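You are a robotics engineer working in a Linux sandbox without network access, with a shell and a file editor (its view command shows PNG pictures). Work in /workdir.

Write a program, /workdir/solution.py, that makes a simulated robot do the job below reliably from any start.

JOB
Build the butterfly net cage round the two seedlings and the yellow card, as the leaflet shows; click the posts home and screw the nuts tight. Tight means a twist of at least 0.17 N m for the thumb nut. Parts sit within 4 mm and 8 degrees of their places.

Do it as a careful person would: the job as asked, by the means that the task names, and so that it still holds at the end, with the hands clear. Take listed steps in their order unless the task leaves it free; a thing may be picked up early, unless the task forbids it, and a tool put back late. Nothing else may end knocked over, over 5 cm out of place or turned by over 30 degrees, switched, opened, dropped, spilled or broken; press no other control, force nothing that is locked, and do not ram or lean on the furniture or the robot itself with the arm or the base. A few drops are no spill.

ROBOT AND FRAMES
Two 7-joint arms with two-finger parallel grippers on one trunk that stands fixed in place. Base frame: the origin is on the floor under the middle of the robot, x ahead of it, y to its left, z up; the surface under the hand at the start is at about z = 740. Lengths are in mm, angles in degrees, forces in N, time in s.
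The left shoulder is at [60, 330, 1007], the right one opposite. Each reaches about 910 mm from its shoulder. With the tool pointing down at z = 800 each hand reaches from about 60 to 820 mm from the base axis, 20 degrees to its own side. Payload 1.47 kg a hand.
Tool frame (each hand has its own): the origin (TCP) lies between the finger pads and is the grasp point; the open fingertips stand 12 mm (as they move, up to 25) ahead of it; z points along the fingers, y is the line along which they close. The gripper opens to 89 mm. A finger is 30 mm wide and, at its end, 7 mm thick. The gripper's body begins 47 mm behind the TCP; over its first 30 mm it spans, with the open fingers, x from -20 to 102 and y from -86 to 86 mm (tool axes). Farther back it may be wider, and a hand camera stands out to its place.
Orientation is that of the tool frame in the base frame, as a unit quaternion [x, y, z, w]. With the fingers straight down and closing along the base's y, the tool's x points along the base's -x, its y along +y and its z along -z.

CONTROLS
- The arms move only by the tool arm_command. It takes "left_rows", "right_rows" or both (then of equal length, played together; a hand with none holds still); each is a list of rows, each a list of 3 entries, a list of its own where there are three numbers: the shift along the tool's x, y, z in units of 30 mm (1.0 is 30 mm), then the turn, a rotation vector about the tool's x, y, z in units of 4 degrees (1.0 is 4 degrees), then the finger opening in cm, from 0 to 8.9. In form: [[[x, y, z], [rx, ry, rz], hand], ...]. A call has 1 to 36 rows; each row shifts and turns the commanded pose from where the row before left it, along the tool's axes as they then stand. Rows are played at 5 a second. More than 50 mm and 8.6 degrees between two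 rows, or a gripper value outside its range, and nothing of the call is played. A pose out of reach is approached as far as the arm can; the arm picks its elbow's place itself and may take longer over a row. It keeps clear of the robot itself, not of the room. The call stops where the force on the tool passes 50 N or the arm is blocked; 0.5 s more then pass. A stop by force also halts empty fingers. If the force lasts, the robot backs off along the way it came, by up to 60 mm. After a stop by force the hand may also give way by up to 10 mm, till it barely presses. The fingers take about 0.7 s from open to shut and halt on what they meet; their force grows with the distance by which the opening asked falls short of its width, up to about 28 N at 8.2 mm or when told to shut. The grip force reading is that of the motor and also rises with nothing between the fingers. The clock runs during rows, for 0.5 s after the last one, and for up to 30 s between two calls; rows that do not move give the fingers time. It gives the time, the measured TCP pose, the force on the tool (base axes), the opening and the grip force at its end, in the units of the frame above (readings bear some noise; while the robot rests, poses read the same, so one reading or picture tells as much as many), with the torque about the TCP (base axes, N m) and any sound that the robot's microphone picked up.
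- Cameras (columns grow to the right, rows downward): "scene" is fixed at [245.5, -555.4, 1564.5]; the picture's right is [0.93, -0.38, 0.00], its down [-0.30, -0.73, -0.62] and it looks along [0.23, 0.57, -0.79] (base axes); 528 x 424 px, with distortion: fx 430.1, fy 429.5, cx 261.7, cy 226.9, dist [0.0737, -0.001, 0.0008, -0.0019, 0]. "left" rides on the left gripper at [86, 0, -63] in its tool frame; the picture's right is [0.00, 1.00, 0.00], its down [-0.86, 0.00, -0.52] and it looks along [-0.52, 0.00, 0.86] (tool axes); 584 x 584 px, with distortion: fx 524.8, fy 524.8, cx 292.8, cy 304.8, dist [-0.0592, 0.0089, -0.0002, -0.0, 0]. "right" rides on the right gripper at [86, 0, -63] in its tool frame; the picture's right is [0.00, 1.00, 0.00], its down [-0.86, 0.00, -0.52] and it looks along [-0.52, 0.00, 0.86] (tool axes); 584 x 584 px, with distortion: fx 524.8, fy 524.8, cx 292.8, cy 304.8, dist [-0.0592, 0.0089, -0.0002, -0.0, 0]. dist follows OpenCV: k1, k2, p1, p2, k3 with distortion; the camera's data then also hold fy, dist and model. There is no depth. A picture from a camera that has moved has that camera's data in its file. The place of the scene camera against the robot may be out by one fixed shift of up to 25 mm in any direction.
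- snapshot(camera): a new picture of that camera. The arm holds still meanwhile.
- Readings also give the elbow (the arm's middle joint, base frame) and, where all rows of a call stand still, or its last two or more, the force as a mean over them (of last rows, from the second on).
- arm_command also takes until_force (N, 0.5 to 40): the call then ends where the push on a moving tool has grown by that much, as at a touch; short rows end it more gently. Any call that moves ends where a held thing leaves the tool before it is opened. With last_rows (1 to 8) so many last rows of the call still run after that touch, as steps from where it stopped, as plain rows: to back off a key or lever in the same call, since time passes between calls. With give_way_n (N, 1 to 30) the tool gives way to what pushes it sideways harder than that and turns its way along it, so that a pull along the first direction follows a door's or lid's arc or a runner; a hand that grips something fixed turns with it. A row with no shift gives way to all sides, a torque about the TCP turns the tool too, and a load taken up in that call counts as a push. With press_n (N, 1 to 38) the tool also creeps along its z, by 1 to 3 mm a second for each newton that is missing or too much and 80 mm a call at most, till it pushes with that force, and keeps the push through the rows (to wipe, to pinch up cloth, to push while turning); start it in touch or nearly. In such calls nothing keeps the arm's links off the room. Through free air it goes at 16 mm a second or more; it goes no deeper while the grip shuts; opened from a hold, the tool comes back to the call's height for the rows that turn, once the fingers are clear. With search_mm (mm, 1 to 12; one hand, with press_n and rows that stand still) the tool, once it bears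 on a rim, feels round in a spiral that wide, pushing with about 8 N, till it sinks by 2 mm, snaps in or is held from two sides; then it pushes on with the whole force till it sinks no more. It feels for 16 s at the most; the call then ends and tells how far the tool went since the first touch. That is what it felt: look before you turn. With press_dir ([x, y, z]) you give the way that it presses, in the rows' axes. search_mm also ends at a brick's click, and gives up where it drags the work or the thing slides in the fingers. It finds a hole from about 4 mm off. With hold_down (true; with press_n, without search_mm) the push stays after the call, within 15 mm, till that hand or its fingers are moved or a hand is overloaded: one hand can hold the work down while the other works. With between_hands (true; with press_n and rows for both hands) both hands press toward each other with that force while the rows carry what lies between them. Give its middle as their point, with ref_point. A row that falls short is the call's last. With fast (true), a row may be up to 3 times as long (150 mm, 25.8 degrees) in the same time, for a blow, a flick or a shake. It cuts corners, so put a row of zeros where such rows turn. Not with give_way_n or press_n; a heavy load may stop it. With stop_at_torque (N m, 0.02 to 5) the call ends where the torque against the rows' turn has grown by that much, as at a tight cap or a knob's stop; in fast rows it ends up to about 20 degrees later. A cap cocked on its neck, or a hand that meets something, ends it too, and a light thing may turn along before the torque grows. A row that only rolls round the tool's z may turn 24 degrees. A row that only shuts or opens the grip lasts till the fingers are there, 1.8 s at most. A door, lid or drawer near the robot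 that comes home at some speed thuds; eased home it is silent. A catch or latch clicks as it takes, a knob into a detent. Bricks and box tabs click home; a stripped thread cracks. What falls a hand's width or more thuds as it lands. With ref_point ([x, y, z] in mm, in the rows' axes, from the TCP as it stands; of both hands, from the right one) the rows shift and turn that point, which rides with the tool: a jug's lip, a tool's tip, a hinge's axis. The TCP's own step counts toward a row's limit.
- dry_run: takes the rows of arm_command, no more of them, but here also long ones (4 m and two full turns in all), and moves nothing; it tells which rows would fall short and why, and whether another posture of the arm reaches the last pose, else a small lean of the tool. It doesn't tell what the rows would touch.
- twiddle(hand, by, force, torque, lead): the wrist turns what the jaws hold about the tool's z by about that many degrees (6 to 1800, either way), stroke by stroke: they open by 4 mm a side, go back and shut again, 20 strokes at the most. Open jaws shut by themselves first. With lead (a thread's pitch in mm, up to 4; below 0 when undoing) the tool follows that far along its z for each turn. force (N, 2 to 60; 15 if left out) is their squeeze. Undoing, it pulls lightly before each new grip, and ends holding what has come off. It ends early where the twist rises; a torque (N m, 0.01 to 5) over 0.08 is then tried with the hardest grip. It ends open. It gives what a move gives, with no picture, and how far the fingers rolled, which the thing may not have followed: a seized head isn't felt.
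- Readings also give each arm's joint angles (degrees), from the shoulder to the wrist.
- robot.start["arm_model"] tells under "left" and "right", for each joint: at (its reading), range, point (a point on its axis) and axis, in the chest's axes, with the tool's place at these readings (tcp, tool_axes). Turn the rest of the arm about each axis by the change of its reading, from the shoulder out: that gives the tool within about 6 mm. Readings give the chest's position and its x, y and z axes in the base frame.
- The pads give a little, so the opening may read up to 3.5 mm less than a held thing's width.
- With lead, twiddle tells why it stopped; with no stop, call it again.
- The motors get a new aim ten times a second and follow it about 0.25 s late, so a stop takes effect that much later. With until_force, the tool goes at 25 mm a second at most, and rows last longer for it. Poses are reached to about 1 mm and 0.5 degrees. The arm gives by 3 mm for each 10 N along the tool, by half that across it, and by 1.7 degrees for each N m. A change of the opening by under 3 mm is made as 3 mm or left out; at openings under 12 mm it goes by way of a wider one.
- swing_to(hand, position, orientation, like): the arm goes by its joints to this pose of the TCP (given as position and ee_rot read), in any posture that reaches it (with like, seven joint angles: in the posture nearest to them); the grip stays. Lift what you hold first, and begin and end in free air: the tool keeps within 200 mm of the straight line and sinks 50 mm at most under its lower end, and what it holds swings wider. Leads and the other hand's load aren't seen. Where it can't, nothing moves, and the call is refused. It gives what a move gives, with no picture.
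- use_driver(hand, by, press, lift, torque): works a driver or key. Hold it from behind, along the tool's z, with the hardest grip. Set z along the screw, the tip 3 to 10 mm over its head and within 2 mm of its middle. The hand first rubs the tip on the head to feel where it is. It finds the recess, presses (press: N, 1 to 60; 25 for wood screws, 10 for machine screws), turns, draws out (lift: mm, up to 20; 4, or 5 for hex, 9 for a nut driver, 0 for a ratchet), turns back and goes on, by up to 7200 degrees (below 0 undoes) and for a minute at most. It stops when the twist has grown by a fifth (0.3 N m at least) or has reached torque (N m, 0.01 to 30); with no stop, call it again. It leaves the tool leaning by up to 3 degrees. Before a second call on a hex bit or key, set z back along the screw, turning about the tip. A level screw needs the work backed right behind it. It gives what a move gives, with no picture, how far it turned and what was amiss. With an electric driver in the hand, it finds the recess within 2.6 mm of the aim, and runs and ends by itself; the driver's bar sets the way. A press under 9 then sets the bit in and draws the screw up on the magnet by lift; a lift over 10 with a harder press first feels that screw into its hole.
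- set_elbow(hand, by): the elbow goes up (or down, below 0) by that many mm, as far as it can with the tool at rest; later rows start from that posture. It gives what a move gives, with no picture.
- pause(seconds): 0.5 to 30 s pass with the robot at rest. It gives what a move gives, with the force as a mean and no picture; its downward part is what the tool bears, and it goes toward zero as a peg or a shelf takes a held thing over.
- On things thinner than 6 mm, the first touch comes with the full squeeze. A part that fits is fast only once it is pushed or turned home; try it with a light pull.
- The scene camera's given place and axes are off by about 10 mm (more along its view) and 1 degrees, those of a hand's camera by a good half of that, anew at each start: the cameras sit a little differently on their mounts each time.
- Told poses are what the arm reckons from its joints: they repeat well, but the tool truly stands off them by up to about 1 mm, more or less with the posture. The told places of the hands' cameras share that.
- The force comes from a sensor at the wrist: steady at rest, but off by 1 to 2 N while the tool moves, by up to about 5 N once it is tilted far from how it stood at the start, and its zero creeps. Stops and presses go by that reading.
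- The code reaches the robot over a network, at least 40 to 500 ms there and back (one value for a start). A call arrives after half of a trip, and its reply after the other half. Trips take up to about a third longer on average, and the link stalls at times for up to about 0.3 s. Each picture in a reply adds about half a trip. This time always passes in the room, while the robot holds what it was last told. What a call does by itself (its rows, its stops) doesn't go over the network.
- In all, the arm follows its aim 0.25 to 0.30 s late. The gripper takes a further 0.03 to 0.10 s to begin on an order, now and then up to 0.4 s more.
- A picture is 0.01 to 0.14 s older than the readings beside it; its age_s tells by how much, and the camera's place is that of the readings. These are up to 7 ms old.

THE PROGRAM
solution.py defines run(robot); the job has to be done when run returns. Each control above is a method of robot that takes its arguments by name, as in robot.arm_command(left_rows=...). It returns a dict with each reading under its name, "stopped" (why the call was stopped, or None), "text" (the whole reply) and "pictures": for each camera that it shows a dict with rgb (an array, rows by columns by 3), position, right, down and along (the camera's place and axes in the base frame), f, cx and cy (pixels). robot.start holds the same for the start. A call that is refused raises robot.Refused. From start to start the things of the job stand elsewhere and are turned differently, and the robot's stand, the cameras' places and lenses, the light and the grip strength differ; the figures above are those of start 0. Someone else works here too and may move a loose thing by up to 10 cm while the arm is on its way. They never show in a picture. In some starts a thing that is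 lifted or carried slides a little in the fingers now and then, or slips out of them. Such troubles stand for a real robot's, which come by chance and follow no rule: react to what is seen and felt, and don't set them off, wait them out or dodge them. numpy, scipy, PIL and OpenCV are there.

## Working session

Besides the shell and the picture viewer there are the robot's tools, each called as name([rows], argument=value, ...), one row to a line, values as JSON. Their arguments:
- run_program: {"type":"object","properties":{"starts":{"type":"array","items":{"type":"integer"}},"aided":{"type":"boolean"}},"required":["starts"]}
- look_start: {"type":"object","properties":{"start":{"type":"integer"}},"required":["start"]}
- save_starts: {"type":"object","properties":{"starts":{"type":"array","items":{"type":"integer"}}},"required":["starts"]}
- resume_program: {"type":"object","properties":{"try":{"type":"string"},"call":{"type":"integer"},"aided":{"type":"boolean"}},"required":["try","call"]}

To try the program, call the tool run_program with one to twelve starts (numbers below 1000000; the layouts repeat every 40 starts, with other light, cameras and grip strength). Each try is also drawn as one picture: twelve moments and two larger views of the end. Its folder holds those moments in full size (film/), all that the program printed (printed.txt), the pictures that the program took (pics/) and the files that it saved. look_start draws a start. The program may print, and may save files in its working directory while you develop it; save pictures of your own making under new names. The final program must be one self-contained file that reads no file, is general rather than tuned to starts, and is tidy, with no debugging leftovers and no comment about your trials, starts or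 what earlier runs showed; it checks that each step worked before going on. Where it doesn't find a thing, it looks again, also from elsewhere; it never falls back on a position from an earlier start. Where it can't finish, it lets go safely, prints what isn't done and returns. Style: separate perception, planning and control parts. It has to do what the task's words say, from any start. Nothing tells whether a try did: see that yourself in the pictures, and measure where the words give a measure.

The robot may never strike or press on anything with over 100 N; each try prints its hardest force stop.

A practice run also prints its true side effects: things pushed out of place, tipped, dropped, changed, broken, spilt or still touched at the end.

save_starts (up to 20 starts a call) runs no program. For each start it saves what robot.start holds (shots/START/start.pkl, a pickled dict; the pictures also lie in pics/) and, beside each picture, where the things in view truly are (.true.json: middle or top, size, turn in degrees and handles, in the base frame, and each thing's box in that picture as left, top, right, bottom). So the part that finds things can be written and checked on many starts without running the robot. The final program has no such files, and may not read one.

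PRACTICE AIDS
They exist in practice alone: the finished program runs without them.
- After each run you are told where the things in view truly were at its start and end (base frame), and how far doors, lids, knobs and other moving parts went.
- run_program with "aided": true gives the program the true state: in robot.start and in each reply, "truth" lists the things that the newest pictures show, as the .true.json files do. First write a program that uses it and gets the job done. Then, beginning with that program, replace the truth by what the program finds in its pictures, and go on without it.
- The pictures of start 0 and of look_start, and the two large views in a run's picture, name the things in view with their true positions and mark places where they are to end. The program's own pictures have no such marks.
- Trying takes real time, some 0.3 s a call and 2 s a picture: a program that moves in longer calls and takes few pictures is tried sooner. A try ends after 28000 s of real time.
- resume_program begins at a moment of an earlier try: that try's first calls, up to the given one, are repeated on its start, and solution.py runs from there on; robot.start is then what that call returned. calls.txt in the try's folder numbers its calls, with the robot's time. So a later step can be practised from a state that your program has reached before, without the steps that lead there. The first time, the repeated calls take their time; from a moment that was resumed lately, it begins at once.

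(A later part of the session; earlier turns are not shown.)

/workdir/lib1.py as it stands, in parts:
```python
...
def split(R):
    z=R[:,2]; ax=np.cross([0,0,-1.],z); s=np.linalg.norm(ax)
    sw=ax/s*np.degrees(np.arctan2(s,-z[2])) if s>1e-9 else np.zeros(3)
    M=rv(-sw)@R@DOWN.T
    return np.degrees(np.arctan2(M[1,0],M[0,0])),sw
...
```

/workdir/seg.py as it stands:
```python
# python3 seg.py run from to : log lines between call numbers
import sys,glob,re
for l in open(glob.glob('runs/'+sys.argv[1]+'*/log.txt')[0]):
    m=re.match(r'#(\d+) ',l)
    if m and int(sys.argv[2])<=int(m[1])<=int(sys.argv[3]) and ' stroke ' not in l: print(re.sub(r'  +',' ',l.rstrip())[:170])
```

run_program(starts=[173,176,196,198,170,165,177,185,191,192,163,161])

```text
start 173: the program ran to its end; ended at 1940 s after 1169 calls; force stops 1, the hardest at 50 N; side effects: none; picture: runs/041_start173/film.png
truly, at the start (base frame, mm): yellow pest card middle [539.0, -435.0, 789.0], turned -90.0 degrees; cauliflower seedling middle [480.0, 109.0, 794.0], turned -80.0 degrees; cauliflower seedling middle [407.0, 228.0, 794.0], turned -126.0 degrees; long net panel middle [679.0, -340.0, 799.0], turned -90.0 degrees; long net panel middle [624.0, -340.0, 799.0], turned -90.0 degrees; short net panel middle [569.0, -305.0, 799.0], turned -90.0 degrees; short net panel middle [514.0, -305.0, 799.0], turned -90.0 degrees; net roof middle [629.0, 205.0, 771.0], turned -90.0 degrees; corner post middle [429.0, -240.0, 814.0], turned -90.0 degrees; corner post middle [429.0, -305.0, 814.0], turned -90.0 degrees; corner post middle [429.0, -370.0, 814.0], turned -90.0 degrees; corner post middle [429.0, -435.0, 814.0], turned -90.0 degrees; thumb nut middle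 [359.0, -44.0, 750.0], turned -9.0 degrees; thumb nut middle [411.0, 333.0, 757.0], turned -83.0 degrees; thumb nut middle [480.0, 374.0, 750.0], turned 0.0 degrees; thumb nut middle [360.0, 67.0, 751.0], turned -42.0 degrees
truly, at the end (base frame, mm): yellow pest card middle [566.0, -60.0, 794.0], turned 0.0 degrees; cauliflower seedling middle [566.0, -13.0, 799.0], turned -65.0 degrees; cauliflower seedling middle [566.0, -107.0, 799.0], turned -171.0 degrees; long net panel middle [507.0, -61.0, 817.0], turned 90.0 degrees; long net panel middle [626.0, -59.0, 818.0], turned 90.0 degrees; short net panel middle [566.0, 36.0, 817.0], turned -180.0 degrees; short net panel middle [566.0, -154.0, 818.0], turned -180.0 degrees; net roof middle [567.0, -60.0, 881.0], turned -90.0 degrees; corner post middle [626.0, 35.0, 820.0], turned 1.0 degrees; corner post middle [507.0, -156.0, 820.0], turned -89.0 degrees; corner post middle [506.0, 34.0, 820.0], turned 1.0 degrees; corner post middle [627.0, -155.0, 820.0], turned 1.0 degrees; thumb nut middle [626.0, 35.0, 880.0], turned -134.0 degrees; thumb nut middle [506.0, 34.0, 879.0], turned -104.0 degrees; thumb nut middle [507.0, -156.0, 880.0], turned 96.0 degrees; thumb nut middle [627.0, -155.0, 880.0], turned -35.0 degrees
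The cage is built.

start 176: the program ran to its end; ended at 1984 s after 1116 calls; force stops 1, the hardest at 66 N; side effects: none; picture: runs/041_start176/film.png
truly, at the start (base frame, mm): yellow pest card middle [489.0, -335.0, 789.0], turned -90.0 degrees; cauliflower seedling middle [444.0, 190.0, 794.0], turned 171.0 degrees; cauliflower seedling middle [360.0, 22.0, 794.0], turned -48.0 degrees; long net panel middle [629.0, -240.0, 799.0], turned -90.0 degrees; long net panel middle [574.0, -240.0, 799.0], turned -90.0 degrees; short net panel middle [519.0, -205.0, 799.0], turned -90.0 degrees; short net panel middle [464.0, -205.0, 799.0], turned -90.0 degrees; net roof middle [579.0, 305.0, 771.0], turned -90.0 degrees; corner post middle [379.0, -140.0, 814.0], turned -90.0 degrees; corner post middle [379.0, -205.0, 814.0], turned -90.0 degrees; corner post middle [379.0, -270.0, 814.0], turned -90.0 degrees; corner post middle [379.0, -335.0, 814.0], turned -90.0 degrees; thumb nut middle [370.0, -55.0, 757.0], turned -177.0 degrees; thumb nut middle [470.0, 423.0, 757.0], turned -79.0 degrees; thumb nut middle [306.0, 280.0, 752.0], turned -91.0 degrees; thumb nut middle [412.0, 372.0, 757.0], turned 12.0 degrees
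truly, at the end (base frame, mm): yellow pest card middle [519.0, 32.0, 794.0], turned 0.0 degrees; cauliflower seedling middle [520.0, -15.0, 799.0], turned 125.0 degrees; cauliflower seedling middle [519.0, 79.0, 799.0], turned -34.0 degrees; long net panel middle [458.0, 32.0, 817.0], turned -90.0 degrees; long net panel middle [579.0, 33.0, 817.0], turned -90.0 degrees; short net panel middle [518.0, -63.0, 817.0], turned -180.0 degrees; short net panel middle [519.0, 127.0, 817.0], turned 0.0 degrees; net roof middle [519.0, 32.0, 881.0], turned -90.0 degrees; corner post middle [458.0, 127.0, 820.0], turned -90.0 degrees; corner post middle [458.0, -63.0, 820.0], turned -90.0 degrees; corner post middle [579.0, 127.0, 820.0], turned 0.0 degrees; corner post middle [578.0, -63.0, 820.0], turned -90.0 degrees; thumb nut middle [578.0, 127.0, 880.0], turned -122.0 degrees; thumb nut middle [578.0, -63.0, 880.0], turned 179.0 degrees; thumb nut middle [458.0, 127.0, 879.0], turned 135.0 degrees; thumb nut middle [458.0, -63.0, 880.0], turned -121.0 degrees
The cage is built.

start 196: the program ran to its end; ended at 1964 s after 1296 calls; force stops 1, the hardest at 57 N; side effects: none; picture: runs/041_start196/film.png
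truly, at the start (base frame, mm): yellow pest card middle [639.0, -435.0, 789.0], turned -90.0 degrees; cauliflower seedling middle [605.0, 98.0, 794.0], turned 72.0 degrees; cauliflower seedling middle [473.0, 43.0, 794.0], turned 118.0 degrees; long net panel middle [779.0, -340.0, 799.0], turned -90.0 degrees; long net panel middle [724.0, -340.0, 799.0], turned -90.0 degrees; short net panel middle [669.0, -305.0, 799.0], turned -90.0 degrees; short net panel middle [614.0, -305.0, 799.0], turned -90.0 degrees; net roof middle [729.0, 205.0, 771.0], turned -90.0 degrees; corner post middle [529.0, -240.0, 814.0], turned -90.0 degrees; corner post middle [529.0, -305.0, 814.0], turned -90.0 degrees; corner post middle [529.0, -370.0, 814.0], turned -90.0 degrees; corner post middle [529.0, -435.0, 814.0], turned -90.0 degrees; thumb nut middle [784.0, 7.0, 757.0], turned 53.0 degrees; thumb nut middle [601.0, 317.0, 757.0], turned 80.0 degrees; thumb nut middle [453.0, 303.0, 752.0], turned 106.0 degrees; thumb nut middle [502.0, 171.0, 757.0], turned 81.0 degrees
truly, at the end (base frame, mm): yellow pest card middle [683.0, -74.0, 794.0], turned -5.0 degrees; cauliflower seedling middle [688.0, -26.0, 799.0], turned 82.0 degrees; cauliflower seedling middle [678.0, -120.0, 799.0], turned 7.0 degrees; long net panel middle [624.0, -68.0, 817.0], turned -95.0 degrees; long net panel middle [743.0, -78.0, 817.0], turned 85.0 degrees; short net panel middle [691.0, 22.0, 817.0], turned 175.0 degrees; short net panel middle [674.0, -168.0, 817.0], turned 175.0 degrees; net roof middle [684.0, -74.0, 881.0], turned -95.0 degrees; corner post middle [751.0, 16.0, 820.0], turned -5.0 degrees; corner post middle [631.0, 26.0, 820.0], turned -5.0 degrees; corner post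 middle [615.0, -163.0, 820.0], turned -5.0 degrees; corner post middle [734.0, -174.0, 820.0], turned -5.0 degrees; thumb nut middle [615.0, -163.0, 879.0], turned -130.0 degrees; thumb nut middle [751.0, 16.0, 880.0], turned 49.0 degrees; thumb nut middle [734.0, -174.0, 880.0], turned 57.0 degrees; thumb nut middle [631.0, 26.0, 880.0], turned 65.0 degrees
Planning again: a thumb nut has to be taken in another way.
Planning again: a thumb nut is not where it was.
Planning again: a thumb nut is not where it was.
The cage is built.

start 198: the program ran to its end; ended at 2161 s after 1190 calls; force stops 1, the hardest at 53 N; side effects: none; picture: runs/041_start198/film.png
truly, at the start (base frame, mm): yellow pest card middle [489.0, -385.0, 789.0], turned -90.0 degrees; cauliflower seedling middle [439.0, 170.0, 794.0], turned -90.0 degrees; cauliflower seedling middle [349.0, 467.0, 764.0], turned -177.0 degrees; long net panel middle [629.0, -290.0, 799.0], turned -90.0 degrees; long net panel middle [574.0, -290.0, 799.0], turned -90.0 degrees; short net panel middle [519.0, -255.0, 799.0], turned -90.0 degrees; short net panel middle [464.0, -255.0, 799.0], turned -90.0 degrees; net roof middle [579.0, 255.0, 771.0], turned -90.0 degrees; corner post middle [379.0, -190.0, 814.0], turned -90.0 degrees; corner post middle [379.0, -255.0, 814.0], turned -90.0 degrees; corner post middle [379.0, -320.0, 814.0], turned -90.0 degrees; corner post middle [379.0, -385.0, 814.0], turned -90.0 degrees; thumb nut middle [345.0, -32.0, 757.0], turned 89.0 degrees; thumb nut middle [384.0, 349.0, 757.0], turned -75.0 degrees; thumb nut middle [418.0, 260.0, 757.0], turned 50.0 degrees; thumb nut middle [337.0, 82.0, 757.0], turned -17.0 degrees
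truly, at the end (base frame, mm): yellow pest card middle [517.0, -16.0, 794.0], turned -1.0 degrees; cauliflower seedling middle [517.0, 31.0, 799.0], turned -92.0 degrees; cauliflower seedling middle [516.0, -62.0, 799.0], turned 54.0 degrees; long net panel middle [457.0, -15.0, 817.0], turned -91.0 degrees; long net panel middle [576.0, -15.0, 818.0], turned -91.0 degrees; short net panel middle [515.0, -110.0, 818.0], turned 180.0 degrees; short net panel middle [518.0, 80.0, 817.0], turned 180.0 degrees; net roof middle [517.0, -15.0, 881.0], turned -90.0 degrees; corner post middle [576.0, -111.0, 820.0], turned -90.0 degrees; corner post middle [577.0, 79.0, 820.0], turned 0.0 degrees; corner post middle [456.0, -110.0, 820.0], turned -91.0 degrees; corner post middle [457.0, 80.0, 819.0], turned 90.0 degrees; thumb nut middle [577.0, 79.0, 880.0], turned 50.0 degrees; thumb nut middle [456.0, -110.0, 880.0], turned 160.0 degrees; thumb nut middle [576.0, -111.0, 880.0], turned -49.0 degrees; thumb nut middle [457.0, 80.0, 879.0], turned -66.0 degrees
Planning again: a corner post is not where it was.
Trying again: the thumb nut is not in the fingers.
Planning again: a thumb nut is not where it was.
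The cage is built.

start 170: the program ran to its end; ended at 2024 s after 1047 calls; force stops 1, the hardest at 72 N; side effects: none; picture: runs/041_start170/film.png
truly, at the start (base frame, mm): yellow pest card middle [639.0, -335.0, 789.0], turned -90.0 degrees; cauliflower seedling middle [596.0, 201.0, 794.0], turned 76.0 degrees; cauliflower seedling middle [596.0, 504.0, 764.0], turned -41.0 degrees; long net panel middle [779.0, -240.0, 799.0], turned -90.0 degrees; long net panel middle [724.0, -240.0, 799.0], turned -90.0 degrees; short net panel middle [669.0, -205.0, 799.0], turned -90.0 degrees; short net panel middle [614.0, -205.0, 799.0], turned -90.0 degrees; net roof middle [729.0, 305.0, 771.0], turned -90.0 degrees; corner post middle [529.0, -140.0, 814.0], turned -90.0 degrees; corner post middle [529.0, -205.0, 814.0], turned -90.0 degrees; corner post middle [529.0, -270.0, 814.0], turned -90.0 degrees; corner post middle [529.0, -335.0, 814.0], turned -90.0 degrees; thumb nut middle [529.0, 312.0, 757.0], turned 118.0 degrees; thumb nut middle [776.0, 165.0, 757.0], turned -21.0 degrees; thumb nut middle [603.0, 355.0, 757.0], turned -174.0 degrees; thumb nut middle [471.0, 65.0, 757.0], turned 34.0 degrees
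truly, at the end (base frame, mm): yellow pest card middle [673.0, 40.0, 794.0], turned -3.0 degrees; cauliflower seedling middle [672.0, -10.0, 799.0], turned 12.0 degrees; cauliflower seedling middle [677.0, 83.0, 799.0], turned -123.0 degrees; long net panel middle [614.0, 40.0, 817.0], turned -93.0 degrees; long net panel middle [733.0, 33.0, 817.0], turned -93.0 degrees; short net panel middle [680.0, 131.0, 817.0], turned 176.0 degrees; short net panel middle [667.0, -59.0, 817.0], turned 177.0 degrees; net roof middle [675.0, 37.0, 881.0], turned -94.0 degrees; corner post middle [728.0, -62.0, 820.0], turned 176.0 degrees; corner post middle [739.0, 128.0, 820.0], turned -3.0 degrees; corner post middle [608.0, -55.0, 820.0], turned 177.0 degrees; corner post middle [619.0, 135.0, 820.0], turned -3.0 degrees; thumb nut middle [739.0, 128.0, 880.0], turned 94.0 degrees; thumb nut middle [777.0, 164.0, 757.0], turned -22.0 degrees; thumb nut middle [608.0, -55.0, 880.0], turned 74.0 degrees; thumb nut middle [728.0, -62.0, 880.0], turned -41.0 degrees
Planning again: a thumb nut has to be taken in another way.
Trying again: no thumb nut can be got at.
Trying again: no thumb nut can be got at.
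Trying again: no thumb nut can be got at.
Trying again: no thumb nut can be got at.
Giving up: a step does not succeed.
Not done: 1 x thumb nut.

start 165: the program ran to its end; ended at 2169 s after 1197 calls; force stops 3, the hardest at 61 N; side effects: none; picture: runs/041_start165/film.png
truly, at the start (base frame, mm): yellow pest card middle [639.0, -235.0, 789.0], turned -90.0 degrees; cauliflower seedling middle [542.0, 240.0, 794.0], turned -177.0 degrees; cauliflower seedling middle [472.0, 225.0, 794.0], turned -175.0 degrees; long net panel middle [779.0, -140.0, 799.0], turned -90.0 degrees; long net panel middle [724.0, -140.0, 799.0], turned -90.0 degrees; short net panel middle [669.0, -105.0, 799.0], turned -90.0 degrees; short net panel middle [614.0, -105.0, 799.0], turned -90.0 degrees; net roof middle [729.0, 405.0, 771.0], turned -90.0 degrees; corner post middle [529.0, -40.0, 814.0], turned -90.0 degrees; corner post middle [529.0, -105.0, 814.0], turned -90.0 degrees; corner post middle [529.0, -170.0, 814.0], turned -90.0 degrees; corner post middle [529.0, -235.0, 814.0], turned -90.0 degrees; thumb nut middle [522.0, 2.0, 757.0], turned 40.0 degrees; thumb nut middle [473.0, 131.0, 757.0], turned 29.0 degrees; thumb nut middle [629.0, 331.0, 757.0], turned -3.0 degrees; thumb nut middle [549.0, 552.0, 757.0], turned 33.0 degrees
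truly, at the end (base frame, mm): yellow pest card middle [670.0, 136.0, 794.0], turned 176.0 degrees; cauliflower seedling middle [674.0, 182.0, 799.0], turned -105.0 degrees; cauliflower seedling middle [667.0, 89.0, 799.0], turned 136.0 degrees; long net panel middle [610.0, 139.0, 817.0], turned -94.0 degrees; long net panel middle [729.0, 133.0, 817.0], turned -94.0 degrees; short net panel middle [663.0, 42.0, 817.0], turned 176.0 degrees; short net panel middle [675.0, 231.0, 817.0], turned -4.0 degrees; net roof middle [670.0, 136.0, 881.0], turned -94.0 degrees; corner post middle [604.0, 45.0, 820.0], turned 177.0 degrees; corner post middle [735.0, 227.0, 820.0], turned -3.0 degrees; corner post middle [724.0, 37.0, 820.0], turned -4.0 degrees; corner post middle [616.0, 235.0, 820.0], turned -93.0 degrees; thumb nut middle [604.0, 45.0, 879.0], turned -15.0 degrees; thumb nut middle [724.0, 37.0, 880.0], turned -27.0 degrees; thumb nut middle [616.0, 235.0, 879.0], turned -19.0 degrees; thumb nut middle [735.0, 227.0, 880.0], turned 6.0 degrees
Trying again: a post does not click home.
Planning again: a corner post is not where it was.
The cage is built.

start 177: the program ran to its end; ended at 2261 s after 1079 calls; force stops 1, the hardest at 50 N; side effects: none; picture: runs/041_start177/film.png
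truly, at the start (base frame, mm): yellow pest card middle [539.0, -385.0, 789.0], turned -90.0 degrees; cauliflower seedling middle [489.0, 170.0, 794.0], turned -90.0 degrees; cauliflower seedling middle [405.0, 409.0, 794.0], turned -138.0 degrees; long net panel middle [679.0, -290.0, 799.0], turned -90.0 degrees; long net panel middle [624.0, -290.0, 799.0], turned -90.0 degrees; short net panel middle [569.0, -255.0, 799.0], turned -90.0 degrees; short net panel middle [514.0, -255.0, 799.0], turned -90.0 degrees; net roof middle [629.0, 255.0, 771.0], turned -90.0 degrees; corner post middle [429.0, -190.0, 814.0], turned -90.0 degrees; corner post middle [429.0, -255.0, 814.0], turned -90.0 degrees; corner post middle [429.0, -320.0, 814.0], turned -90.0 degrees; corner post middle [429.0, -385.0, 814.0], turned -90.0 degrees; thumb nut middle [486.0, 418.0, 752.0], turned -154.0 degrees; thumb nut middle [478.0, 259.0, 757.0], turned -146.0 degrees; thumb nut middle [421.0, 104.0, 757.0], turned 12.0 degrees; thumb nut middle [383.0, 171.0, 757.0], turned 158.0 degrees
truly, at the end (base frame, mm): yellow pest card middle [561.0, -15.0, 794.0], turned -3.0 degrees; cauliflower seedling middle [559.0, -63.0, 799.0], turned 145.0 degrees; long net panel middle [502.0, -13.0, 817.0], turned -93.0 degrees; long net panel middle [621.0, -18.0, 817.0], turned -93.0 degrees; short net panel middle [556.0, -110.0, 817.0], turned 177.0 degrees; short net panel middle [567.0, 79.0, 817.0], turned 176.0 degrees; net roof middle [562.0, -15.0, 881.0], turned -93.0 degrees; corner post middle [616.0, -114.0, 820.0], turned 177.0 degrees; corner post middle [626.0, 76.0, 820.0], turned -3.0 degrees; corner post middle [507.0, 83.0, 820.0], turned -3.0 degrees; corner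 post middle [496.0, -107.0, 820.0], turned -3.0 degrees; thumb nut middle [626.0, 76.0, 880.0], turned -133.0 degrees; thumb nut middle [496.0, -107.0, 880.0], turned 111.0 degrees; thumb nut middle [616.0, -114.0, 880.0], turned 56.0 degrees
The cage is built.

start 185: the program ran to its end; ended at 1213 s after 684 calls; force stops 0; side effects: none; picture: runs/041_start185/film.png
truly, at the start (base frame, mm): yellow pest card middle [589.0, -335.0, 789.0], turned -90.0 degrees; cauliflower seedling middle [539.0, 220.0, 794.0], turned -90.0 degrees; cauliflower seedling middle [529.0, 440.0, 794.0], turned 7.0 degrees; long net panel middle [729.0, -240.0, 799.0], turned -90.0 degrees; long net panel middle [674.0, -240.0, 799.0], turned -90.0 degrees; short net panel middle [619.0, -205.0, 799.0], turned -90.0 degrees; short net panel middle [564.0, -205.0, 799.0], turned -90.0 degrees; net roof middle [679.0, 305.0, 771.0], turned -90.0 degrees; corner post middle [479.0, -140.0, 814.0], turned -90.0 degrees; corner post middle [479.0, -205.0, 814.0], turned -90.0 degrees; corner post middle [479.0, -270.0, 814.0], turned -90.0 degrees; corner post middle [479.0, -335.0, 814.0], turned -90.0 degrees; thumb nut middle [555.0, 337.0, 757.0], turned 91.0 degrees; thumb nut middle [410.0, 224.0, 751.0], turned -107.0 degrees; thumb nut middle [568.0, 275.0, 757.0], turned 75.0 degrees; thumb nut middle [442.0, 354.0, 757.0], turned 87.0 degrees
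truly, at the end (base frame, mm): cauliflower seedling middle [539.0, 220.0, 794.0], turned -90.0 degrees; cauliflower seedling middle [529.0, 440.0, 794.0], turned 7.0 degrees; long net panel middle [729.0, -240.0, 799.0], turned -90.0 degrees; net roof middle [679.0, 305.0, 771.0], turned -90.0 degrees; corner post middle [479.0, -270.0, 814.0], turned -90.0 degrees; thumb nut middle [555.0, 337.0, 757.0], turned 91.0 degrees; thumb nut middle [410.0, 224.0, 751.0], turned -107.0 degrees; thumb nut middle [568.0, 275.0, 757.0], turned 75.0 degrees; thumb nut middle [442.0, 354.0, 757.0], turned 87.0 degrees
Trying again: the right arm did not get there: stopped in row 12 (right hand): the held thing left the tool; the commanded pose is now the measured one.
Trying again: a yellow card is not to be found.
Trying again: a yellow card is not to be found.
Trying again: a yellow card is not to be found.
Giving up: a step does not succeed.
Not done: 1 x yellow card, 2 x seedling, 4 x corner post, 2 x short panel, 2 x long panel, 1 x roof, 4 x thumb nut.

start 191: the program ran to its end; ended at 1894 s after 1146 calls; force stops 1, the hardest at 50 N; side effects: none; picture: runs/041_start191/film.png
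truly, at the start (base frame, mm): yellow pest card middle [639.0, -335.0, 789.0], turned -90.0 degrees; cauliflower seedling middle [608.0, 217.0, 794.0], turned -26.0 degrees; cauliflower seedling middle [518.0, 360.0, 794.0], turned 176.0 degrees; long net panel middle [779.0, -240.0, 799.0], turned -90.0 degrees; long net panel middle [724.0, -240.0, 799.0], turned -90.0 degrees; short net panel middle [669.0, -205.0, 799.0], turned -90.0 degrees; short net panel middle [614.0, -205.0, 799.0], turned -90.0 degrees; net roof middle [729.0, 305.0, 771.0], turned -90.0 degrees; corner post middle [529.0, -140.0, 814.0], turned -90.0 degrees; corner post middle [529.0, -205.0, 814.0], turned -90.0 degrees; corner post middle [529.0, -270.0, 814.0], turned -90.0 degrees; corner post middle [529.0, -335.0, 814.0], turned -90.0 degrees; thumb nut middle [519.0, 98.0, 757.0], turned -4.0 degrees; thumb nut middle [577.0, 419.0, 757.0], turned 80.0 degrees; thumb nut middle [473.0, 224.0, 757.0], turned 102.0 degrees; thumb nut middle [532.0, 468.0, 752.0], turned 12.0 degrees
truly, at the end (base frame, mm): yellow pest card middle [656.0, 16.0, 794.0], turned -7.0 degrees; cauliflower seedling middle [652.0, -28.0, 799.0], turned -93.0 degrees; cauliflower seedling middle [662.0, 65.0, 799.0], turned -131.0 degrees; long net panel middle [597.0, 26.0, 817.0], turned -96.0 degrees; long net panel middle [716.0, 13.0, 818.0], turned -96.0 degrees; short net panel middle [645.0, -75.0, 818.0], turned 173.0 degrees; short net panel middle [668.0, 114.0, 817.0], turned -7.0 degrees; net roof middle [655.0, 19.0, 881.0], turned -97.0 degrees; corner post middle [705.0, -82.0, 820.0], turned 173.0 degrees; corner post middle [727.0, 107.0, 820.0], turned -7.0 degrees; corner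 post middle [586.0, -68.0, 820.0], turned 173.0 degrees; corner post middle [607.0, 120.0, 820.0], turned -6.0 degrees; thumb nut middle [586.0, -68.0, 879.0], turned -67.0 degrees; thumb nut middle [607.0, 120.0, 879.0], turned 61.0 degrees; thumb nut middle [727.0, 107.0, 880.0], turned 100.0 degrees; thumb nut middle [705.0, -82.0, 880.0], turned -96.0 degrees
The cage is built.

start 192: the program ran to its end; ended at 1837 s after 1140 calls; force stops 1, the hardest at 60 N; side effects: none; picture: runs/041_start192/film.png
truly, at the start (base frame, mm): yellow pest card middle [589.0, -435.0, 789.0], turned -90.0 degrees; cauliflower seedling middle [544.0, 94.0, 794.0], turned 44.0 degrees; cauliflower seedling middle [482.0, -97.0, 794.0], turned 12.0 degrees; long net panel middle [729.0, -340.0, 799.0], turned -90.0 degrees; long net panel middle [674.0, -340.0, 799.0], turned -90.0 degrees; short net panel middle [619.0, -305.0, 799.0], turned -90.0 degrees; short net panel middle [564.0, -305.0, 799.0], turned -90.0 degrees; net roof middle [679.0, 205.0, 771.0], turned -90.0 degrees; corner post middle [479.0, -240.0, 814.0], turned -90.0 degrees; corner post middle [479.0, -305.0, 814.0], turned -90.0 degrees; corner post middle [479.0, -370.0, 814.0], turned -90.0 degrees; corner post middle [479.0, -435.0, 814.0], turned -90.0 degrees; thumb nut middle [404.0, -86.0, 752.0], turned -93.0 degrees; thumb nut middle [448.0, -168.0, 757.0], turned 14.0 degrees; thumb nut middle [481.0, -5.0, 757.0], turned -140.0 degrees; thumb nut middle [445.0, 349.0, 757.0], turned 65.0 degrees
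truly, at the end (base frame, mm): yellow pest card middle [618.0, -70.0, 794.0], turned -2.0 degrees; cauliflower seedling middle [620.0, -23.0, 799.0], turned 57.0 degrees; cauliflower seedling middle [617.0, -118.0, 799.0], turned -21.0 degrees; long net panel middle [558.0, -68.0, 817.0], turned 88.0 degrees; long net panel middle [678.0, -72.0, 817.0], turned 88.0 degrees; short net panel middle [621.0, 24.0, 817.0], turned 178.0 degrees; short net panel middle [613.0, -165.0, 817.0], turned 178.0 degrees; net roof middle [618.0, -70.0, 881.0], turned -92.0 degrees; corner post middle [680.0, 23.0, 820.0], turned -2.0 degrees; corner post middle [561.0, 27.0, 820.0], turned -2.0 degrees; corner post middle [554.0, -163.0, 820.0], turned -2.0 degrees; corner post middle [674.0, -167.0, 820.0], turned -2.0 degrees; thumb nut middle [674.0, -167.0, 880.0], turned -77.0 degrees; thumb nut middle [680.0, 23.0, 880.0], turned 52.0 degrees; thumb nut middle [561.0, 27.0, 880.0], turned 92.0 degrees; thumb nut middle [554.0, -163.0, 880.0], turned -36.0 degrees
The cage is built.

start 163: the program ran to its end; ended at 747 s after 457 calls; force stops 0; side effects: none; picture: runs/041_start163/film.png
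truly, at the start (base frame, mm): yellow pest card middle [639.0, -235.0, 789.0], turned -90.0 degrees; cauliflower seedling middle [611.0, 297.0, 794.0], turned 77.0 degrees; cauliflower seedling middle [522.0, 246.0, 794.0], turned -76.0 degrees; long net panel middle [779.0, -140.0, 799.0], turned -90.0 degrees; long net panel middle [724.0, -140.0, 799.0], turned -90.0 degrees; short net panel middle [669.0, -105.0, 799.0], turned -90.0 degrees; short net panel middle [614.0, -105.0, 799.0], turned -90.0 degrees; net roof middle [729.0, 405.0, 771.0], turned -90.0 degrees; corner post middle [529.0, -40.0, 814.0], turned -90.0 degrees; corner post middle [529.0, -105.0, 814.0], turned -90.0 degrees; corner post middle [529.0, -170.0, 814.0], turned -90.0 degrees; corner post middle [529.0, -235.0, 814.0], turned -90.0 degrees; thumb nut middle [554.0, 529.0, 757.0], turned 68.0 degrees; thumb nut middle [470.0, 347.0, 757.0], turned 178.0 degrees; thumb nut middle [454.0, 228.0, 747.0], turned -9.0 degrees; thumb nut middle [570.0, 409.0, 757.0], turned 39.0 degrees
truly, at the end (base frame, mm): yellow pest card middle [666.0, 130.0, 794.0], turned -180.0 degrees; cauliflower seedling middle [665.0, 81.0, 799.0], turned 19.0 degrees; cauliflower seedling middle [667.0, 177.0, 799.0], turned -2.0 degrees; long net panel middle [779.0, -140.0, 799.0], turned -90.0 degrees; long net panel middle [724.0, -140.0, 799.0], turned -90.0 degrees; short net panel middle [669.0, -105.0, 799.0], turned -90.0 degrees; short net panel middle [614.0, -105.0, 799.0], turned -90.0 degrees; net roof middle [729.0, 405.0, 771.0], turned -90.0 degrees; corner post middle [606.0, 34.0, 820.0], turned -180.0 degrees; corner post middle [726.0, 225.0, 820.0], turned 0.0 degrees;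 corner post middle [726.0, 35.0, 820.0], turned 0.0 degrees; corner post middle [563.0, -150.0, 761.0], turned 119.0 degrees; thumb nut middle [554.0, 529.0, 757.0], turned 68.0 degrees; thumb nut middle [470.0, 347.0, 757.0], turned 178.0 degrees; thumb nut middle [454.0, 228.0, 747.0], turned -9.0 degrees; thumb nut middle [570.0, 409.0, 757.0], turned 39.0 degrees
Trying again: the left arm did not get there: stopped in row 13 (left hand): the held thing left the tool; the commanded pose is now the measured one.
Trying again: the corner post does not go in.
Planning again: a corner post is not where it was.
Trying again: no corner post can be got at.
Trying again: no corner post can be got at.
Giving up: a step does not succeed.
Not done: 1 x corner post, 2 x short panel, 2 x long panel, 1 x roof, 4 x thumb nut.

start 161: the program ran to its end; ended at 2097 s after 1146 calls; force stops 0; side effects: none; picture: runs/041_start161/film.png
truly, at the start (base frame, mm): yellow pest card middle [639.0, -235.0, 789.0], turned -90.0 degrees; cauliflower seedling middle [589.0, 320.0, 794.0], turned -90.0 degrees; cauliflower seedling middle [589.0, 410.0, 794.0], turned -50.0 degrees; long net panel middle [779.0, -140.0, 799.0], turned -90.0 degrees; long net panel middle [724.0, -140.0, 799.0], turned -90.0 degrees; short net panel middle [669.0, -105.0, 799.0], turned -90.0 degrees; short net panel middle [614.0, -105.0, 799.0], turned -90.0 degrees; net roof middle [729.0, 405.0, 771.0], turned -90.0 degrees; corner post middle [529.0, -40.0, 814.0], turned -90.0 degrees; corner post middle [529.0, -105.0, 814.0], turned -90.0 degrees; corner post middle [529.0, -170.0, 814.0], turned -90.0 degrees; corner post middle [529.0, -235.0, 814.0], turned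 -90.0 degrees; thumb nut middle [513.0, 444.0, 757.0], turned -8.0 degrees; thumb nut middle [459.0, 513.0, 750.0], turned 51.0 degrees; thumb nut middle [592.0, 499.0, 757.0], turned 8.0 degrees; thumb nut middle [456.0, 188.0, 747.0], turned -133.0 degrees
truly, at the end (base frame, mm): yellow pest card middle [665.0, 134.0, 794.0], turned 175.0 degrees; cauliflower seedling middle [670.0, 180.0, 799.0], turned -35.0 degrees; cauliflower seedling middle [660.0, 88.0, 799.0], turned -161.0 degrees; long net panel middle [606.0, 139.0, 817.0], turned -95.0 degrees; long net panel middle [724.0, 129.0, 818.0], turned -95.0 degrees; short net panel middle [656.0, 40.0, 818.0], turned 175.0 degrees; short net panel middle [674.0, 229.0, 817.0], turned -5.0 degrees; net roof middle [665.0, 134.0, 881.0], turned -96.0 degrees; corner post middle [597.0, 44.0, 820.0], turned 175.0 degrees; corner post middle [733.0, 223.0, 820.0], turned -5.0 degrees; corner post middle [716.0, 34.0, 820.0], turned -5.0 degrees; corner post middle [614.0, 234.0, 820.0], turned 86.0 degrees; thumb nut middle [716.0, 34.0, 880.0], turned -106.0 degrees; thumb nut middle [614.0, 234.0, 879.0], turned 64.0 degrees; thumb nut middle [733.0, 223.0, 880.0], turned -18.0 degrees; thumb nut middle [597.0, 44.0, 879.0], turned 96.0 degrees
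The cage is built.
```

```bash
cd /workdir && python3 sm.py 041_start170 041_start185 041_start163 | cut -c1-260; ls runs/041_start185 runs/041_start185/film
```

```text
== 041_start170
#86 card R c0.7 l8: lo-0.2
#120 seedling L c0.1 l8: lo0.6
#151 seedling L c1.4 l35: lo1.0
#182 seedling L c0.1 l0: lo0.4
#216 post R c0.4 l8: lo1.8 pu0.5
#249 post L c0.4 l15: lo1.2 pu0.0
#290 post R c0.5 l0: lo1.1 pu-4.2
#330 post R c0.3 l15: lo0.2 pu-5.8 cage(0.84 0.61/214|4.8 2.1 -0.1)
#369 panel R c1.5 l8: po88.3 lo15.3
#416 panel R c2.3 l38: po87.7 lo12.5
#457 panel R c4.6 l38: po88.9 lo10.2
#504 panel R c3.1 l22: cage(0.85 0.74/135|-2.6 -0.5 -0.8) po86.5 lo2.2
#560 roof L c0.5 l0: lo1.6
#597 nut R c0.5 l15: lo8.8 se3.0 pr3.0 tighten(right 108 -107.35 [21. -6.6 0. ]) tight(True 0.24)
#751 nut L c0.1 l8: cage(0.90 0.72/68|-0.1 5.3 -0.3) lo9.3 se4.0 pr4.0 tighten(left 108 -146.23 [ 8.3 -12.5 0. ]) tight(True 0.24)
#894 nut L c-0.0 l0: lo9.8 se4.3 pr4.3 tighten(left 144 -147.11 [ 0. -0. 0.]) tight(True 0.23)
#1015 nut L c7.4 l60: !!a thumb nut has to be taken in another way !!no thumb nut can be got at !!no thumb nut can be got at !!no thumb nut can be got at !!no thumb nut can be got at
== 041_start185
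#86 card R c0.4 l0: THUD !!the right arm did not get there: stopped in row 12 (right hand): the h !!right [-76. -30. 51. 126. 15. 63. 34.] 0 !!a yellow card is not to be found !!right [-76. -31. 51. 126. 16. 63. 33.] 0 !!a yellow card is not to be found !!a ye
== 041_start163
#86 card R c1.3 l30: lo-0.0
#128 seedling L c-0.2 l0: held(0.11|0.4 -0.1 0.6|-0. -0.4 0.) lo1.1
#170 seedling L c0.0 l0: lo0.4
#214 post L c0.4 l15: lo1.7 pu0.1
#249 post L c-0.0 l0: lo1.5 pu-3.7
#281 post L c0.0 l0: held(1.00|-2.3 -0. 0.1|-0. 1.4 -0.) lo1.1 pu-4.0
#316 post L c1.0 l22: !!the left arm did not get there: stopped in row 13 (left hand): the hel
#350 post R c5.2 l39: held(0.07|-0.6 -0.1 -0.3|0.1 0.4 0.) lo30.1 se30.0 lo29.9 held(0.14|-0. -0. -0.2|0.1 0. 0.) lo30.0 se30.1 lo29.7 held(0.10|0.1 -0. -0.2|0.1 -0. 0.) lo30.0 se30.0 lo29.9 !!the corner post does not go in held(0.19|-0.1 -0. -0.8|0.1 -0.5 -0.
#414 post R c5.2 l39: !!a corner post is not where it was !!no corner post can be got at !!no corner post can be got at
runs/041_start185:
calls.txt
film
film.png
kept.pkl
log.txt
pics
printed.txt
solution.py

runs/041_start185/film:
00_0s.png
01_37s.png
02_74s.png
03_140s.png
04_203s.png
05_285s.png
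06_404s.png
07_566s.png
08_740s.png
09_921s.png
10_1083s.png
11_1213s.png
```

View /workdir/runs/041_start185/film.png

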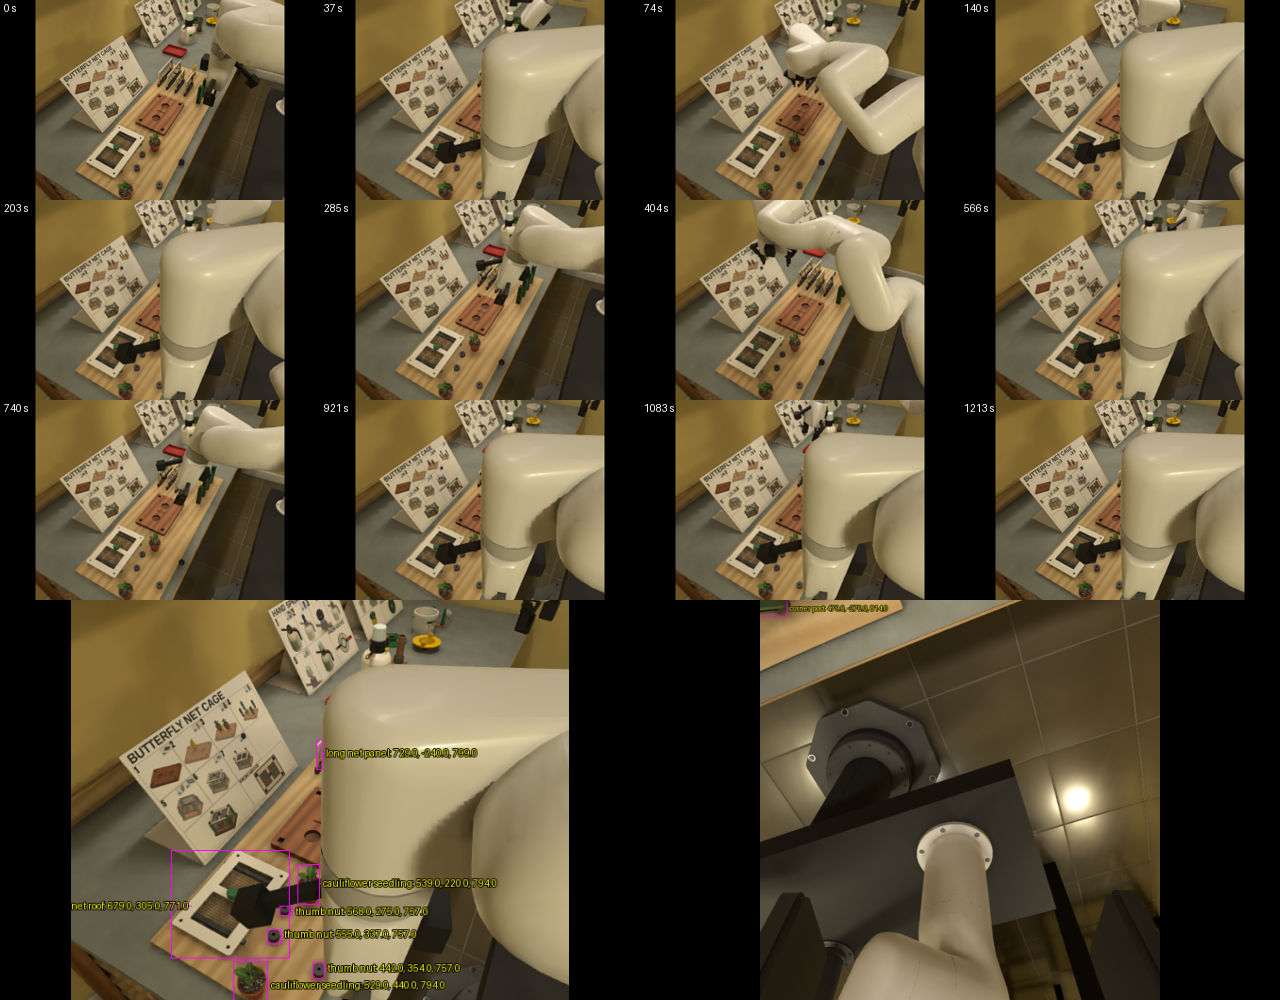

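```bash
cd /workdir && python3 seg.py 041_start185 80 135; ls runs/041_start185/pics | grep png | sed -n 14,34p | tr '\n' ' '; cat dd.py mont.py; python3 seg.py 041_start163 316 460; python3 seg.py 041_start170 1010 1050
```

```text
#84 t101 found roof [678.3 305.2 759.9] 0
#84 t101 found long panel [ 674.4 -240.4 799.9] 0
#84 t101 found long panel [ 729.3 -240.4 799.9] 0
#84 t101 found short panel [ 619.5 -205.3 799.9] 0
#84 t101 found short panel [ 564.5 -205.3 799.9] 0
#84 t101 found yellow card [ 589.3 -335.4 788.9] 0
#84 t101 found corner post [ 479.7 -335.1 812.9] 0
#84 t101 found corner post [ 479.6 -270.1 812.9] 0
#84 t101 found corner post [ 479.8 -205.2 812.9] 0
#84 t101 found corner post [ 479.7 -139.8 812.9] 0
#84 t101 found seedling [528.4 440.4 775.9] 0
#84 t101 found seedling [538.8 220.5 775.9] 0
#84 t101 found thumb nut [441.5 354.4 758.9] 0
#84 t101 found thumb nut [554.4 337.4 758.9] 0
#84 t101 found thumb nut [567.7 275.3 758.9] 0
#84 t101 found thumb nut [409.2 224. 752.8] 57
#86 t117 take yellow card right 0.40 [ 589.3 -335.4 810.8] 90.11 [ 0. -0. 0.]
#91 t125 examined yellow card [1.00 0.90/51] [-0.3 0.1 0. ] [ 0. 0. -0.]
#98 t135 gripped 2.80 [-0.2 0.1 0.1] [-0.2 0.5 0.3] [-21. 25. 22. 114. -13. 44. 98.]
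#101 t140 reply arm_command thud stopped in row 12 (right hand): the held thing left the tool; the commanded pose is now the measured one
#101 t140 short right [-11.8 21.4 36.1 92.6 -13.2 70.3 72.2] [ 208.8 -329.9 1264. ] [600. 30.2 880.9] 206.01
#101 t140 MISHAP the right arm did not get there: stopped in row 12 (right hand): the held thing left the tool; the commanded pose is now the measured one
075_left.png 083_left.png 089_left.png 094_left.png 100_left.png 109_right.png 128_right.png 134_right.png 140_right.png 146_right.png 152_right.png 157_right.png 163_right.png 169_right.png 174_right.png 180_right.png 187_left.png 193_left.png 200_right.png 205_right.png 213_left.png import pickle,glob,cv2,numpy as np
from mont import montage
RUNS=sorted(glob.glob('runs/01[78]_*'))
def data(r): return pickle.load(open(r+'/data.pkl','rb'))
def save(ims,cols,scale=1,name='v/m.png'): cv2.imwrite(name,montage([np.ascontiguousarray(i[:,:,::-1]) if i.ndim==3 else cv2.cvtColor(i,8) for i in ims],cols,scale))
def gam(im,g=1.8): return (255*(im/255.)**(1/g)).astype(np.uint8)
import sys,cv2,numpy as np
def montage(ims,cols,scale=1.0):
    ims=[cv2.resize(i,None,fx=scale,fy=scale,interpolation=cv2.INTER_AREA if scale<1 else cv2.INTER_CUBIC) if scale!=1 else i for i in ims]
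    h=max(i.shape[0] for i in ims); w=max(i.shape[1] for i in ims)
    rows=(len(ims)+cols-1)//cols
    o=np.zeros((rows*h,cols*w,3),np.uint8)
    for k,i in enumerate(ims):
        o[(k//cols)*h:(k//cols)*h+i.shape[0],(k%cols)*w:(k%cols)*w+i.shape[1]]=i
    return o
if __name__=='__main__':
    out,cols,scale=sys.argv[1],int(sys.argv[2]),float(sys.argv[3])
    ims=[]
    for f in sys.argv[4:]:
        i=cv2.imread(f); cv2.putText(i,f[-32:],(3,14),0,0.45,(0,255,255),1); ims.append(i)
    cv2.imwrite(out,montage(ims,cols,scale))
#316 t452 take corner post left 1.00 [ 529.5 -244.5 837.3] 90.15 [-22. -0.1 0. ]
#321 t458 examined corner post [1.00 0.88/31] [-0.4 -0.5 0. ] [ 0. 0. -0.1]
#333 t472 gripped 21.90 [ 0. 0.2 -0.5] [-0. 0.2 -0.5] [ 25. 58. 38. 68. -22. 46. -34.]
#336 t477 reply arm_command None stopped in row 13 (left hand): the held thing left the tool; the commanded pose is now the measured one
#336 t477 short left [ 19.3 40. 31.4 74.8 -13.3 62.5 4.6] [ 261. 230. 1201.9] [605.8 220.5 916. ] 351.46
#336 t477 MISHAP the left arm did not get there: stopped in row 13 (left hand): the held thing left the tool; the commanded pose is now the measured one
#348 t502 found corner post [ 567.8 -177.2 761.7] 91
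#350 t509 take corner post right 5.20 [ 572.8 -195.7 780. ] 105.55 [37.9 10.2 -0. ]
#360 t525 examined twice corner post [0.94 0.89/162] [-0.4 -0.2 -0.6] 91.00
#372 t546 gripped 21.90 [-1.1 -0.4 0.5] [-0. 0.2 -0.5] [ -1. 35. 2. 105. 44. 60. 47.]
#378 t558 held [0.07 0.10/2] [-0.6 -0.1 -0.3] [0.1 0.4 0. ] 21.90
#381 t563 lowered 30.12 [-1.3 -0.8 1.2] [-0.1 -0.1 30.1]
#382 t580 searched 30.02 [ 0.4 0.1 30. ]
#383 t581 lowered 29.92 [-1. -0.5 0.7] [ 1. -0.6 29.9]
#387 t584 held [0.14 0.14/5] [-0. -0. -0.2] [0.1 0. 0. ] 21.90
#390 t588 lowered 30.02 [-1.2 -0.9 1.4] [ 0.3 -0.2 30. ]
#391 t606 searched 30.12 [ 0.9 -0. 30.1]
#392 t607 lowered 29.72 [-1.2 -0.7 1.5] [-0.1 -0.1 29.7]
#396 t609 held [0.10 0.13/4] [ 0.1 -0. -0.2] [ 0.1 -0. 0. ] 21.90
#399 t614 lowered 30.02 [-1.3 -0.9 2.1] [ 0.2 -0.4 30. ]
#400 t631 searched 30.02 [ 0.5 0.3 30. ]
#401 t632 lowered 29.92 [-1.2 -0.4 1.2] [ 0.3 0.1 29.9]
#401 t632 MISHAP the corner post does not go in
#406 t643 held [0.19 0.21/7] [-0.1 -0. -0.8] [ 0.1 -0.5 -0.1] 21.90
#409 t649 lowered 3.58 [-1. -0.3 1.1] [-0.8 0. 3.6]
#410 t652 pressed 0.28 [-0.8 -0.2 4.1]
#414 t661 take corner post right 5.20 [ 572.3 -195.8 779.8] 105.34 [37.6 10.2 -0. ]
#425 t678 examined twice corner post [0.60 0.50/103] [ 1.7 10.3 1.3] 91.62
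#435 t695 found corner post [ 562.1 -148.4 761.4] 89
#435 t695 MOVED a corner post is not where it was
#445 t715 examined twice corner post [0.86 0.78/148] [ 0.3 -0.6 1.9] 90.89
#445 t715 MISHAP no corner post can be got at
#456 t739 examined twice corner post [0.84 0.77/146] [0.3 0.1 0.2] 91.02
#456 t739 MISHAP no corner post can be got at
#1014 t1708 tight True 0.23
#1015 t1708 take thumb nut left 7.40 [771.9 178.4 778.9] 108.00 [-57.1 -18.5 0. ]
#1022 t1720 examined thumb nut [0.90 0.80/40] [ 0.8 -2.7 0. ] [0. 0. 0.]
#1022 t1720 MOVED a thumb nut has to be taken in another way
#1027 t1755 examined thumb nut [0.79 0.68/35] [0.1 0.2 0. ] [0. 0. 0.]
#1027 t1755 MISHAP no thumb nut can be got at
#1034 t1832 examined thumb nut [0.82 0.68/36] [-0.3 0.1 0. ] [0. 0. 0.]
#1034 t1832 MISHAP no thumb nut can be got at
#1040 t1909 examined thumb nut [0.75 0.64/32] [ 0.1 -0.1 0. ] [0. 0. 0.]
#1040 t1909 MISHAP no thumb nut can be got at
#1046 t1986 examined thumb nut [0.77 0.66/33] [ 0.1 -0.2 0. ] [0. 0. 0.]
#1046 t1986 MISHAP no thumb nut can be got at
```

```bash
cd /workdir && python3 mont.py v/m.png 3 0.8 runs/041_start185/pics/{109,128,134,140,146,152}_right.png
```

```text
(no output)
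```

View /workdir/v/m.png

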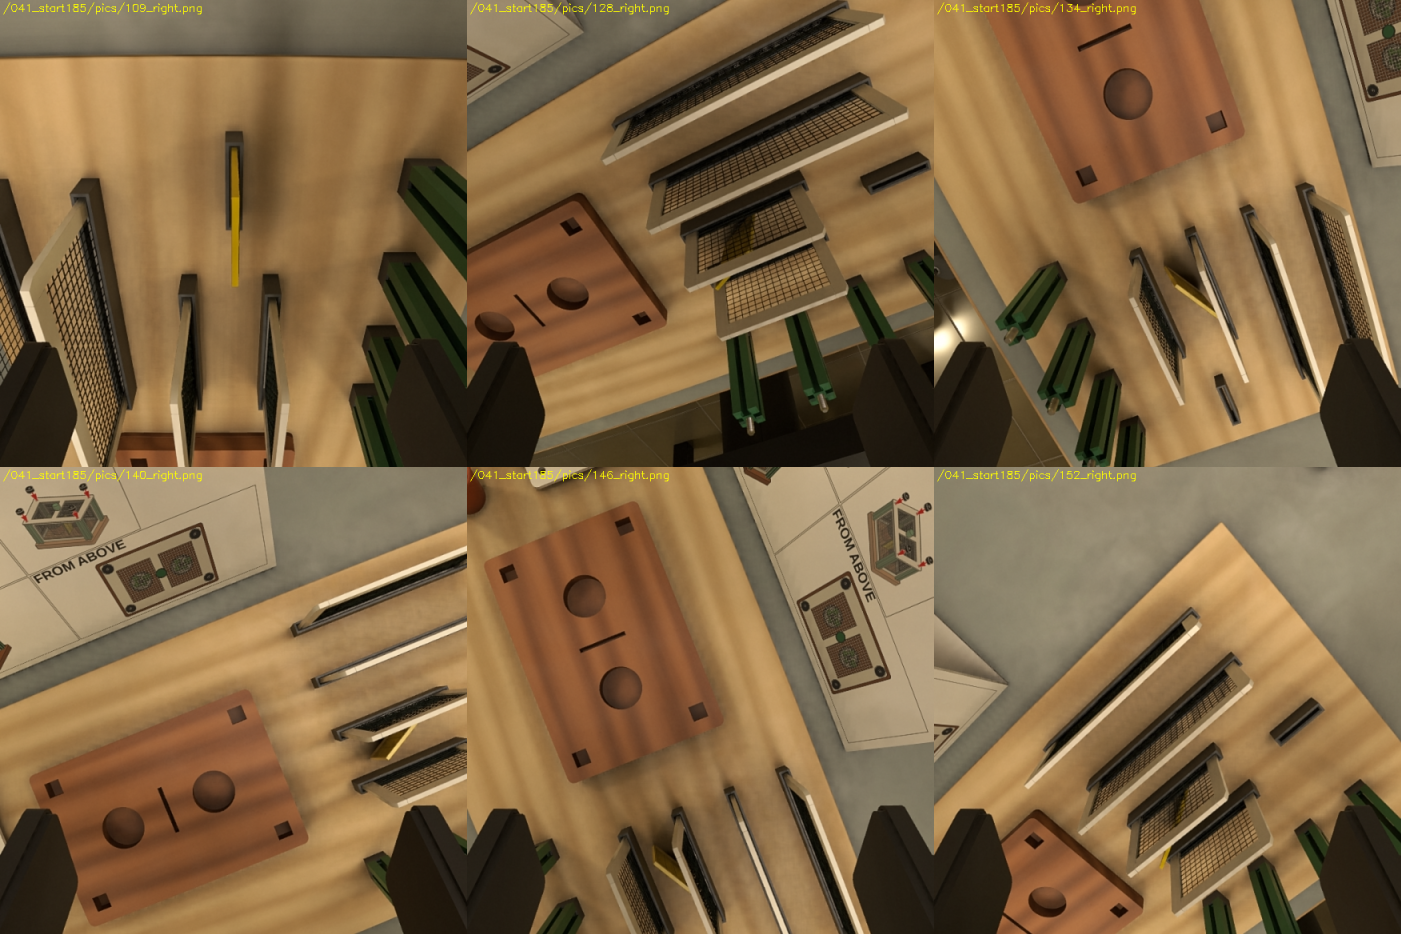

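```bash
cd /workdir && cat > t43.py <<'E'
import glob,re,os
n=0
for d in sorted(glob.glob('runs/0[2-9]*')):
    if not os.path.exists(d+'/log.txt') or 'DROPS' in open(d+'/solution.py').read(): continue
    L=open(d+'/log.txt').read().splitlines(); takes=0; last=None; ev=[]
    for l in L:
        w=l.split()
        if len(w)<3: continue
        if w[2]=='take': last=re.match(r'.*take (.*) (left|right)',l)[1]
        if w[2]=='gripped': takes+=1
        if (w[2]=='reply' and 'left the tool' in l) or (w[2]=='MISHAP' and 'not in the fingers' in l): ev.append((takes,last,w[0],'left' if w[2]=='reply' else 'gone'))
    n+=takes>0
    if ev: print(d[5:],takes,ev)
print(n)
E
python3 t43.py; python3 sm.py 041_start196 041_start198 041_start165 | grep '!!\|==' | cut -c1-250
```

```text
021_start0 20 [(13, 'roof', '#462', 'left'), (18, 'thumb nut', '#641', 'left'), (19, 'thumb nut', '#708', 'left')]
021_start29 10 [(10, 'short panel', '#362', 'left')]
023_start0 15 [(4, 'thumb nut', '#190', 'left')]
024_start51 1 [(1, 'yellow card', '#101', 'left')]
027_start90 14 [(3, 'seedling', '#155', 'left')]
028_start43 17 [(12, 'roof', '#537', 'left')]
028_start51 12 [(12, 'long panel', '#523', 'left')]
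032_start42 0 [(0, None, '#29', 'left')]
033_start42 0 [(0, None, '#8', 'left'), (0, None, '#30', 'left')]
036_start109 1 [(1, 'yellow card', '#106', 'left')]
036_start150 18 [(5, 'corner post', '#277', 'left')]
041_start163 8 [(7, 'corner post', '#336', 'left')]
041_start185 1 [(1, 'yellow card', '#101', 'left')]
041_start198 18 [(14, 'thumb nut', '#657', 'gone')]
53
== 041_start196
#210 nut R c6.7 l32: !!right [-101. -71. 125. 37. 40. 77. 53.] 0 !!a thumb nut has to be taken in another way
#1009 nut R c-0.0 l0: !!a thumb nut is not where it was
#1150 nut R c0.2 l0: !!a thumb nut is not where it was
== 041_start198
#275 post R c-0.1 l0: !!a corner post is not where it was
#643 nut R c-0.2 l0: !!the thumb nut is not in the fingers
#660 nut R c-0.2 l0: !!right [-106. -65. 139. 43. 37. 81. -7.] 0 lo8.6 se2.9 tighten(right 144 -89.84 [ 0. 0. -0.]) tight(True 0.24)
#790 nut R c-0.3 l0: !!a thumb nut is not where it was
== 041_start165
#311 post L c0.9 l15: lo11.4 se-18.4 pu-49.9 pr-50.9 pu-50.9 !!a post does not click home held(0.07|-0.2 -1.7 -0.6|-1.3 0.1 0.) lo-3.0
#365 post L c1.0 l22: !!a corner post is not where it was
```

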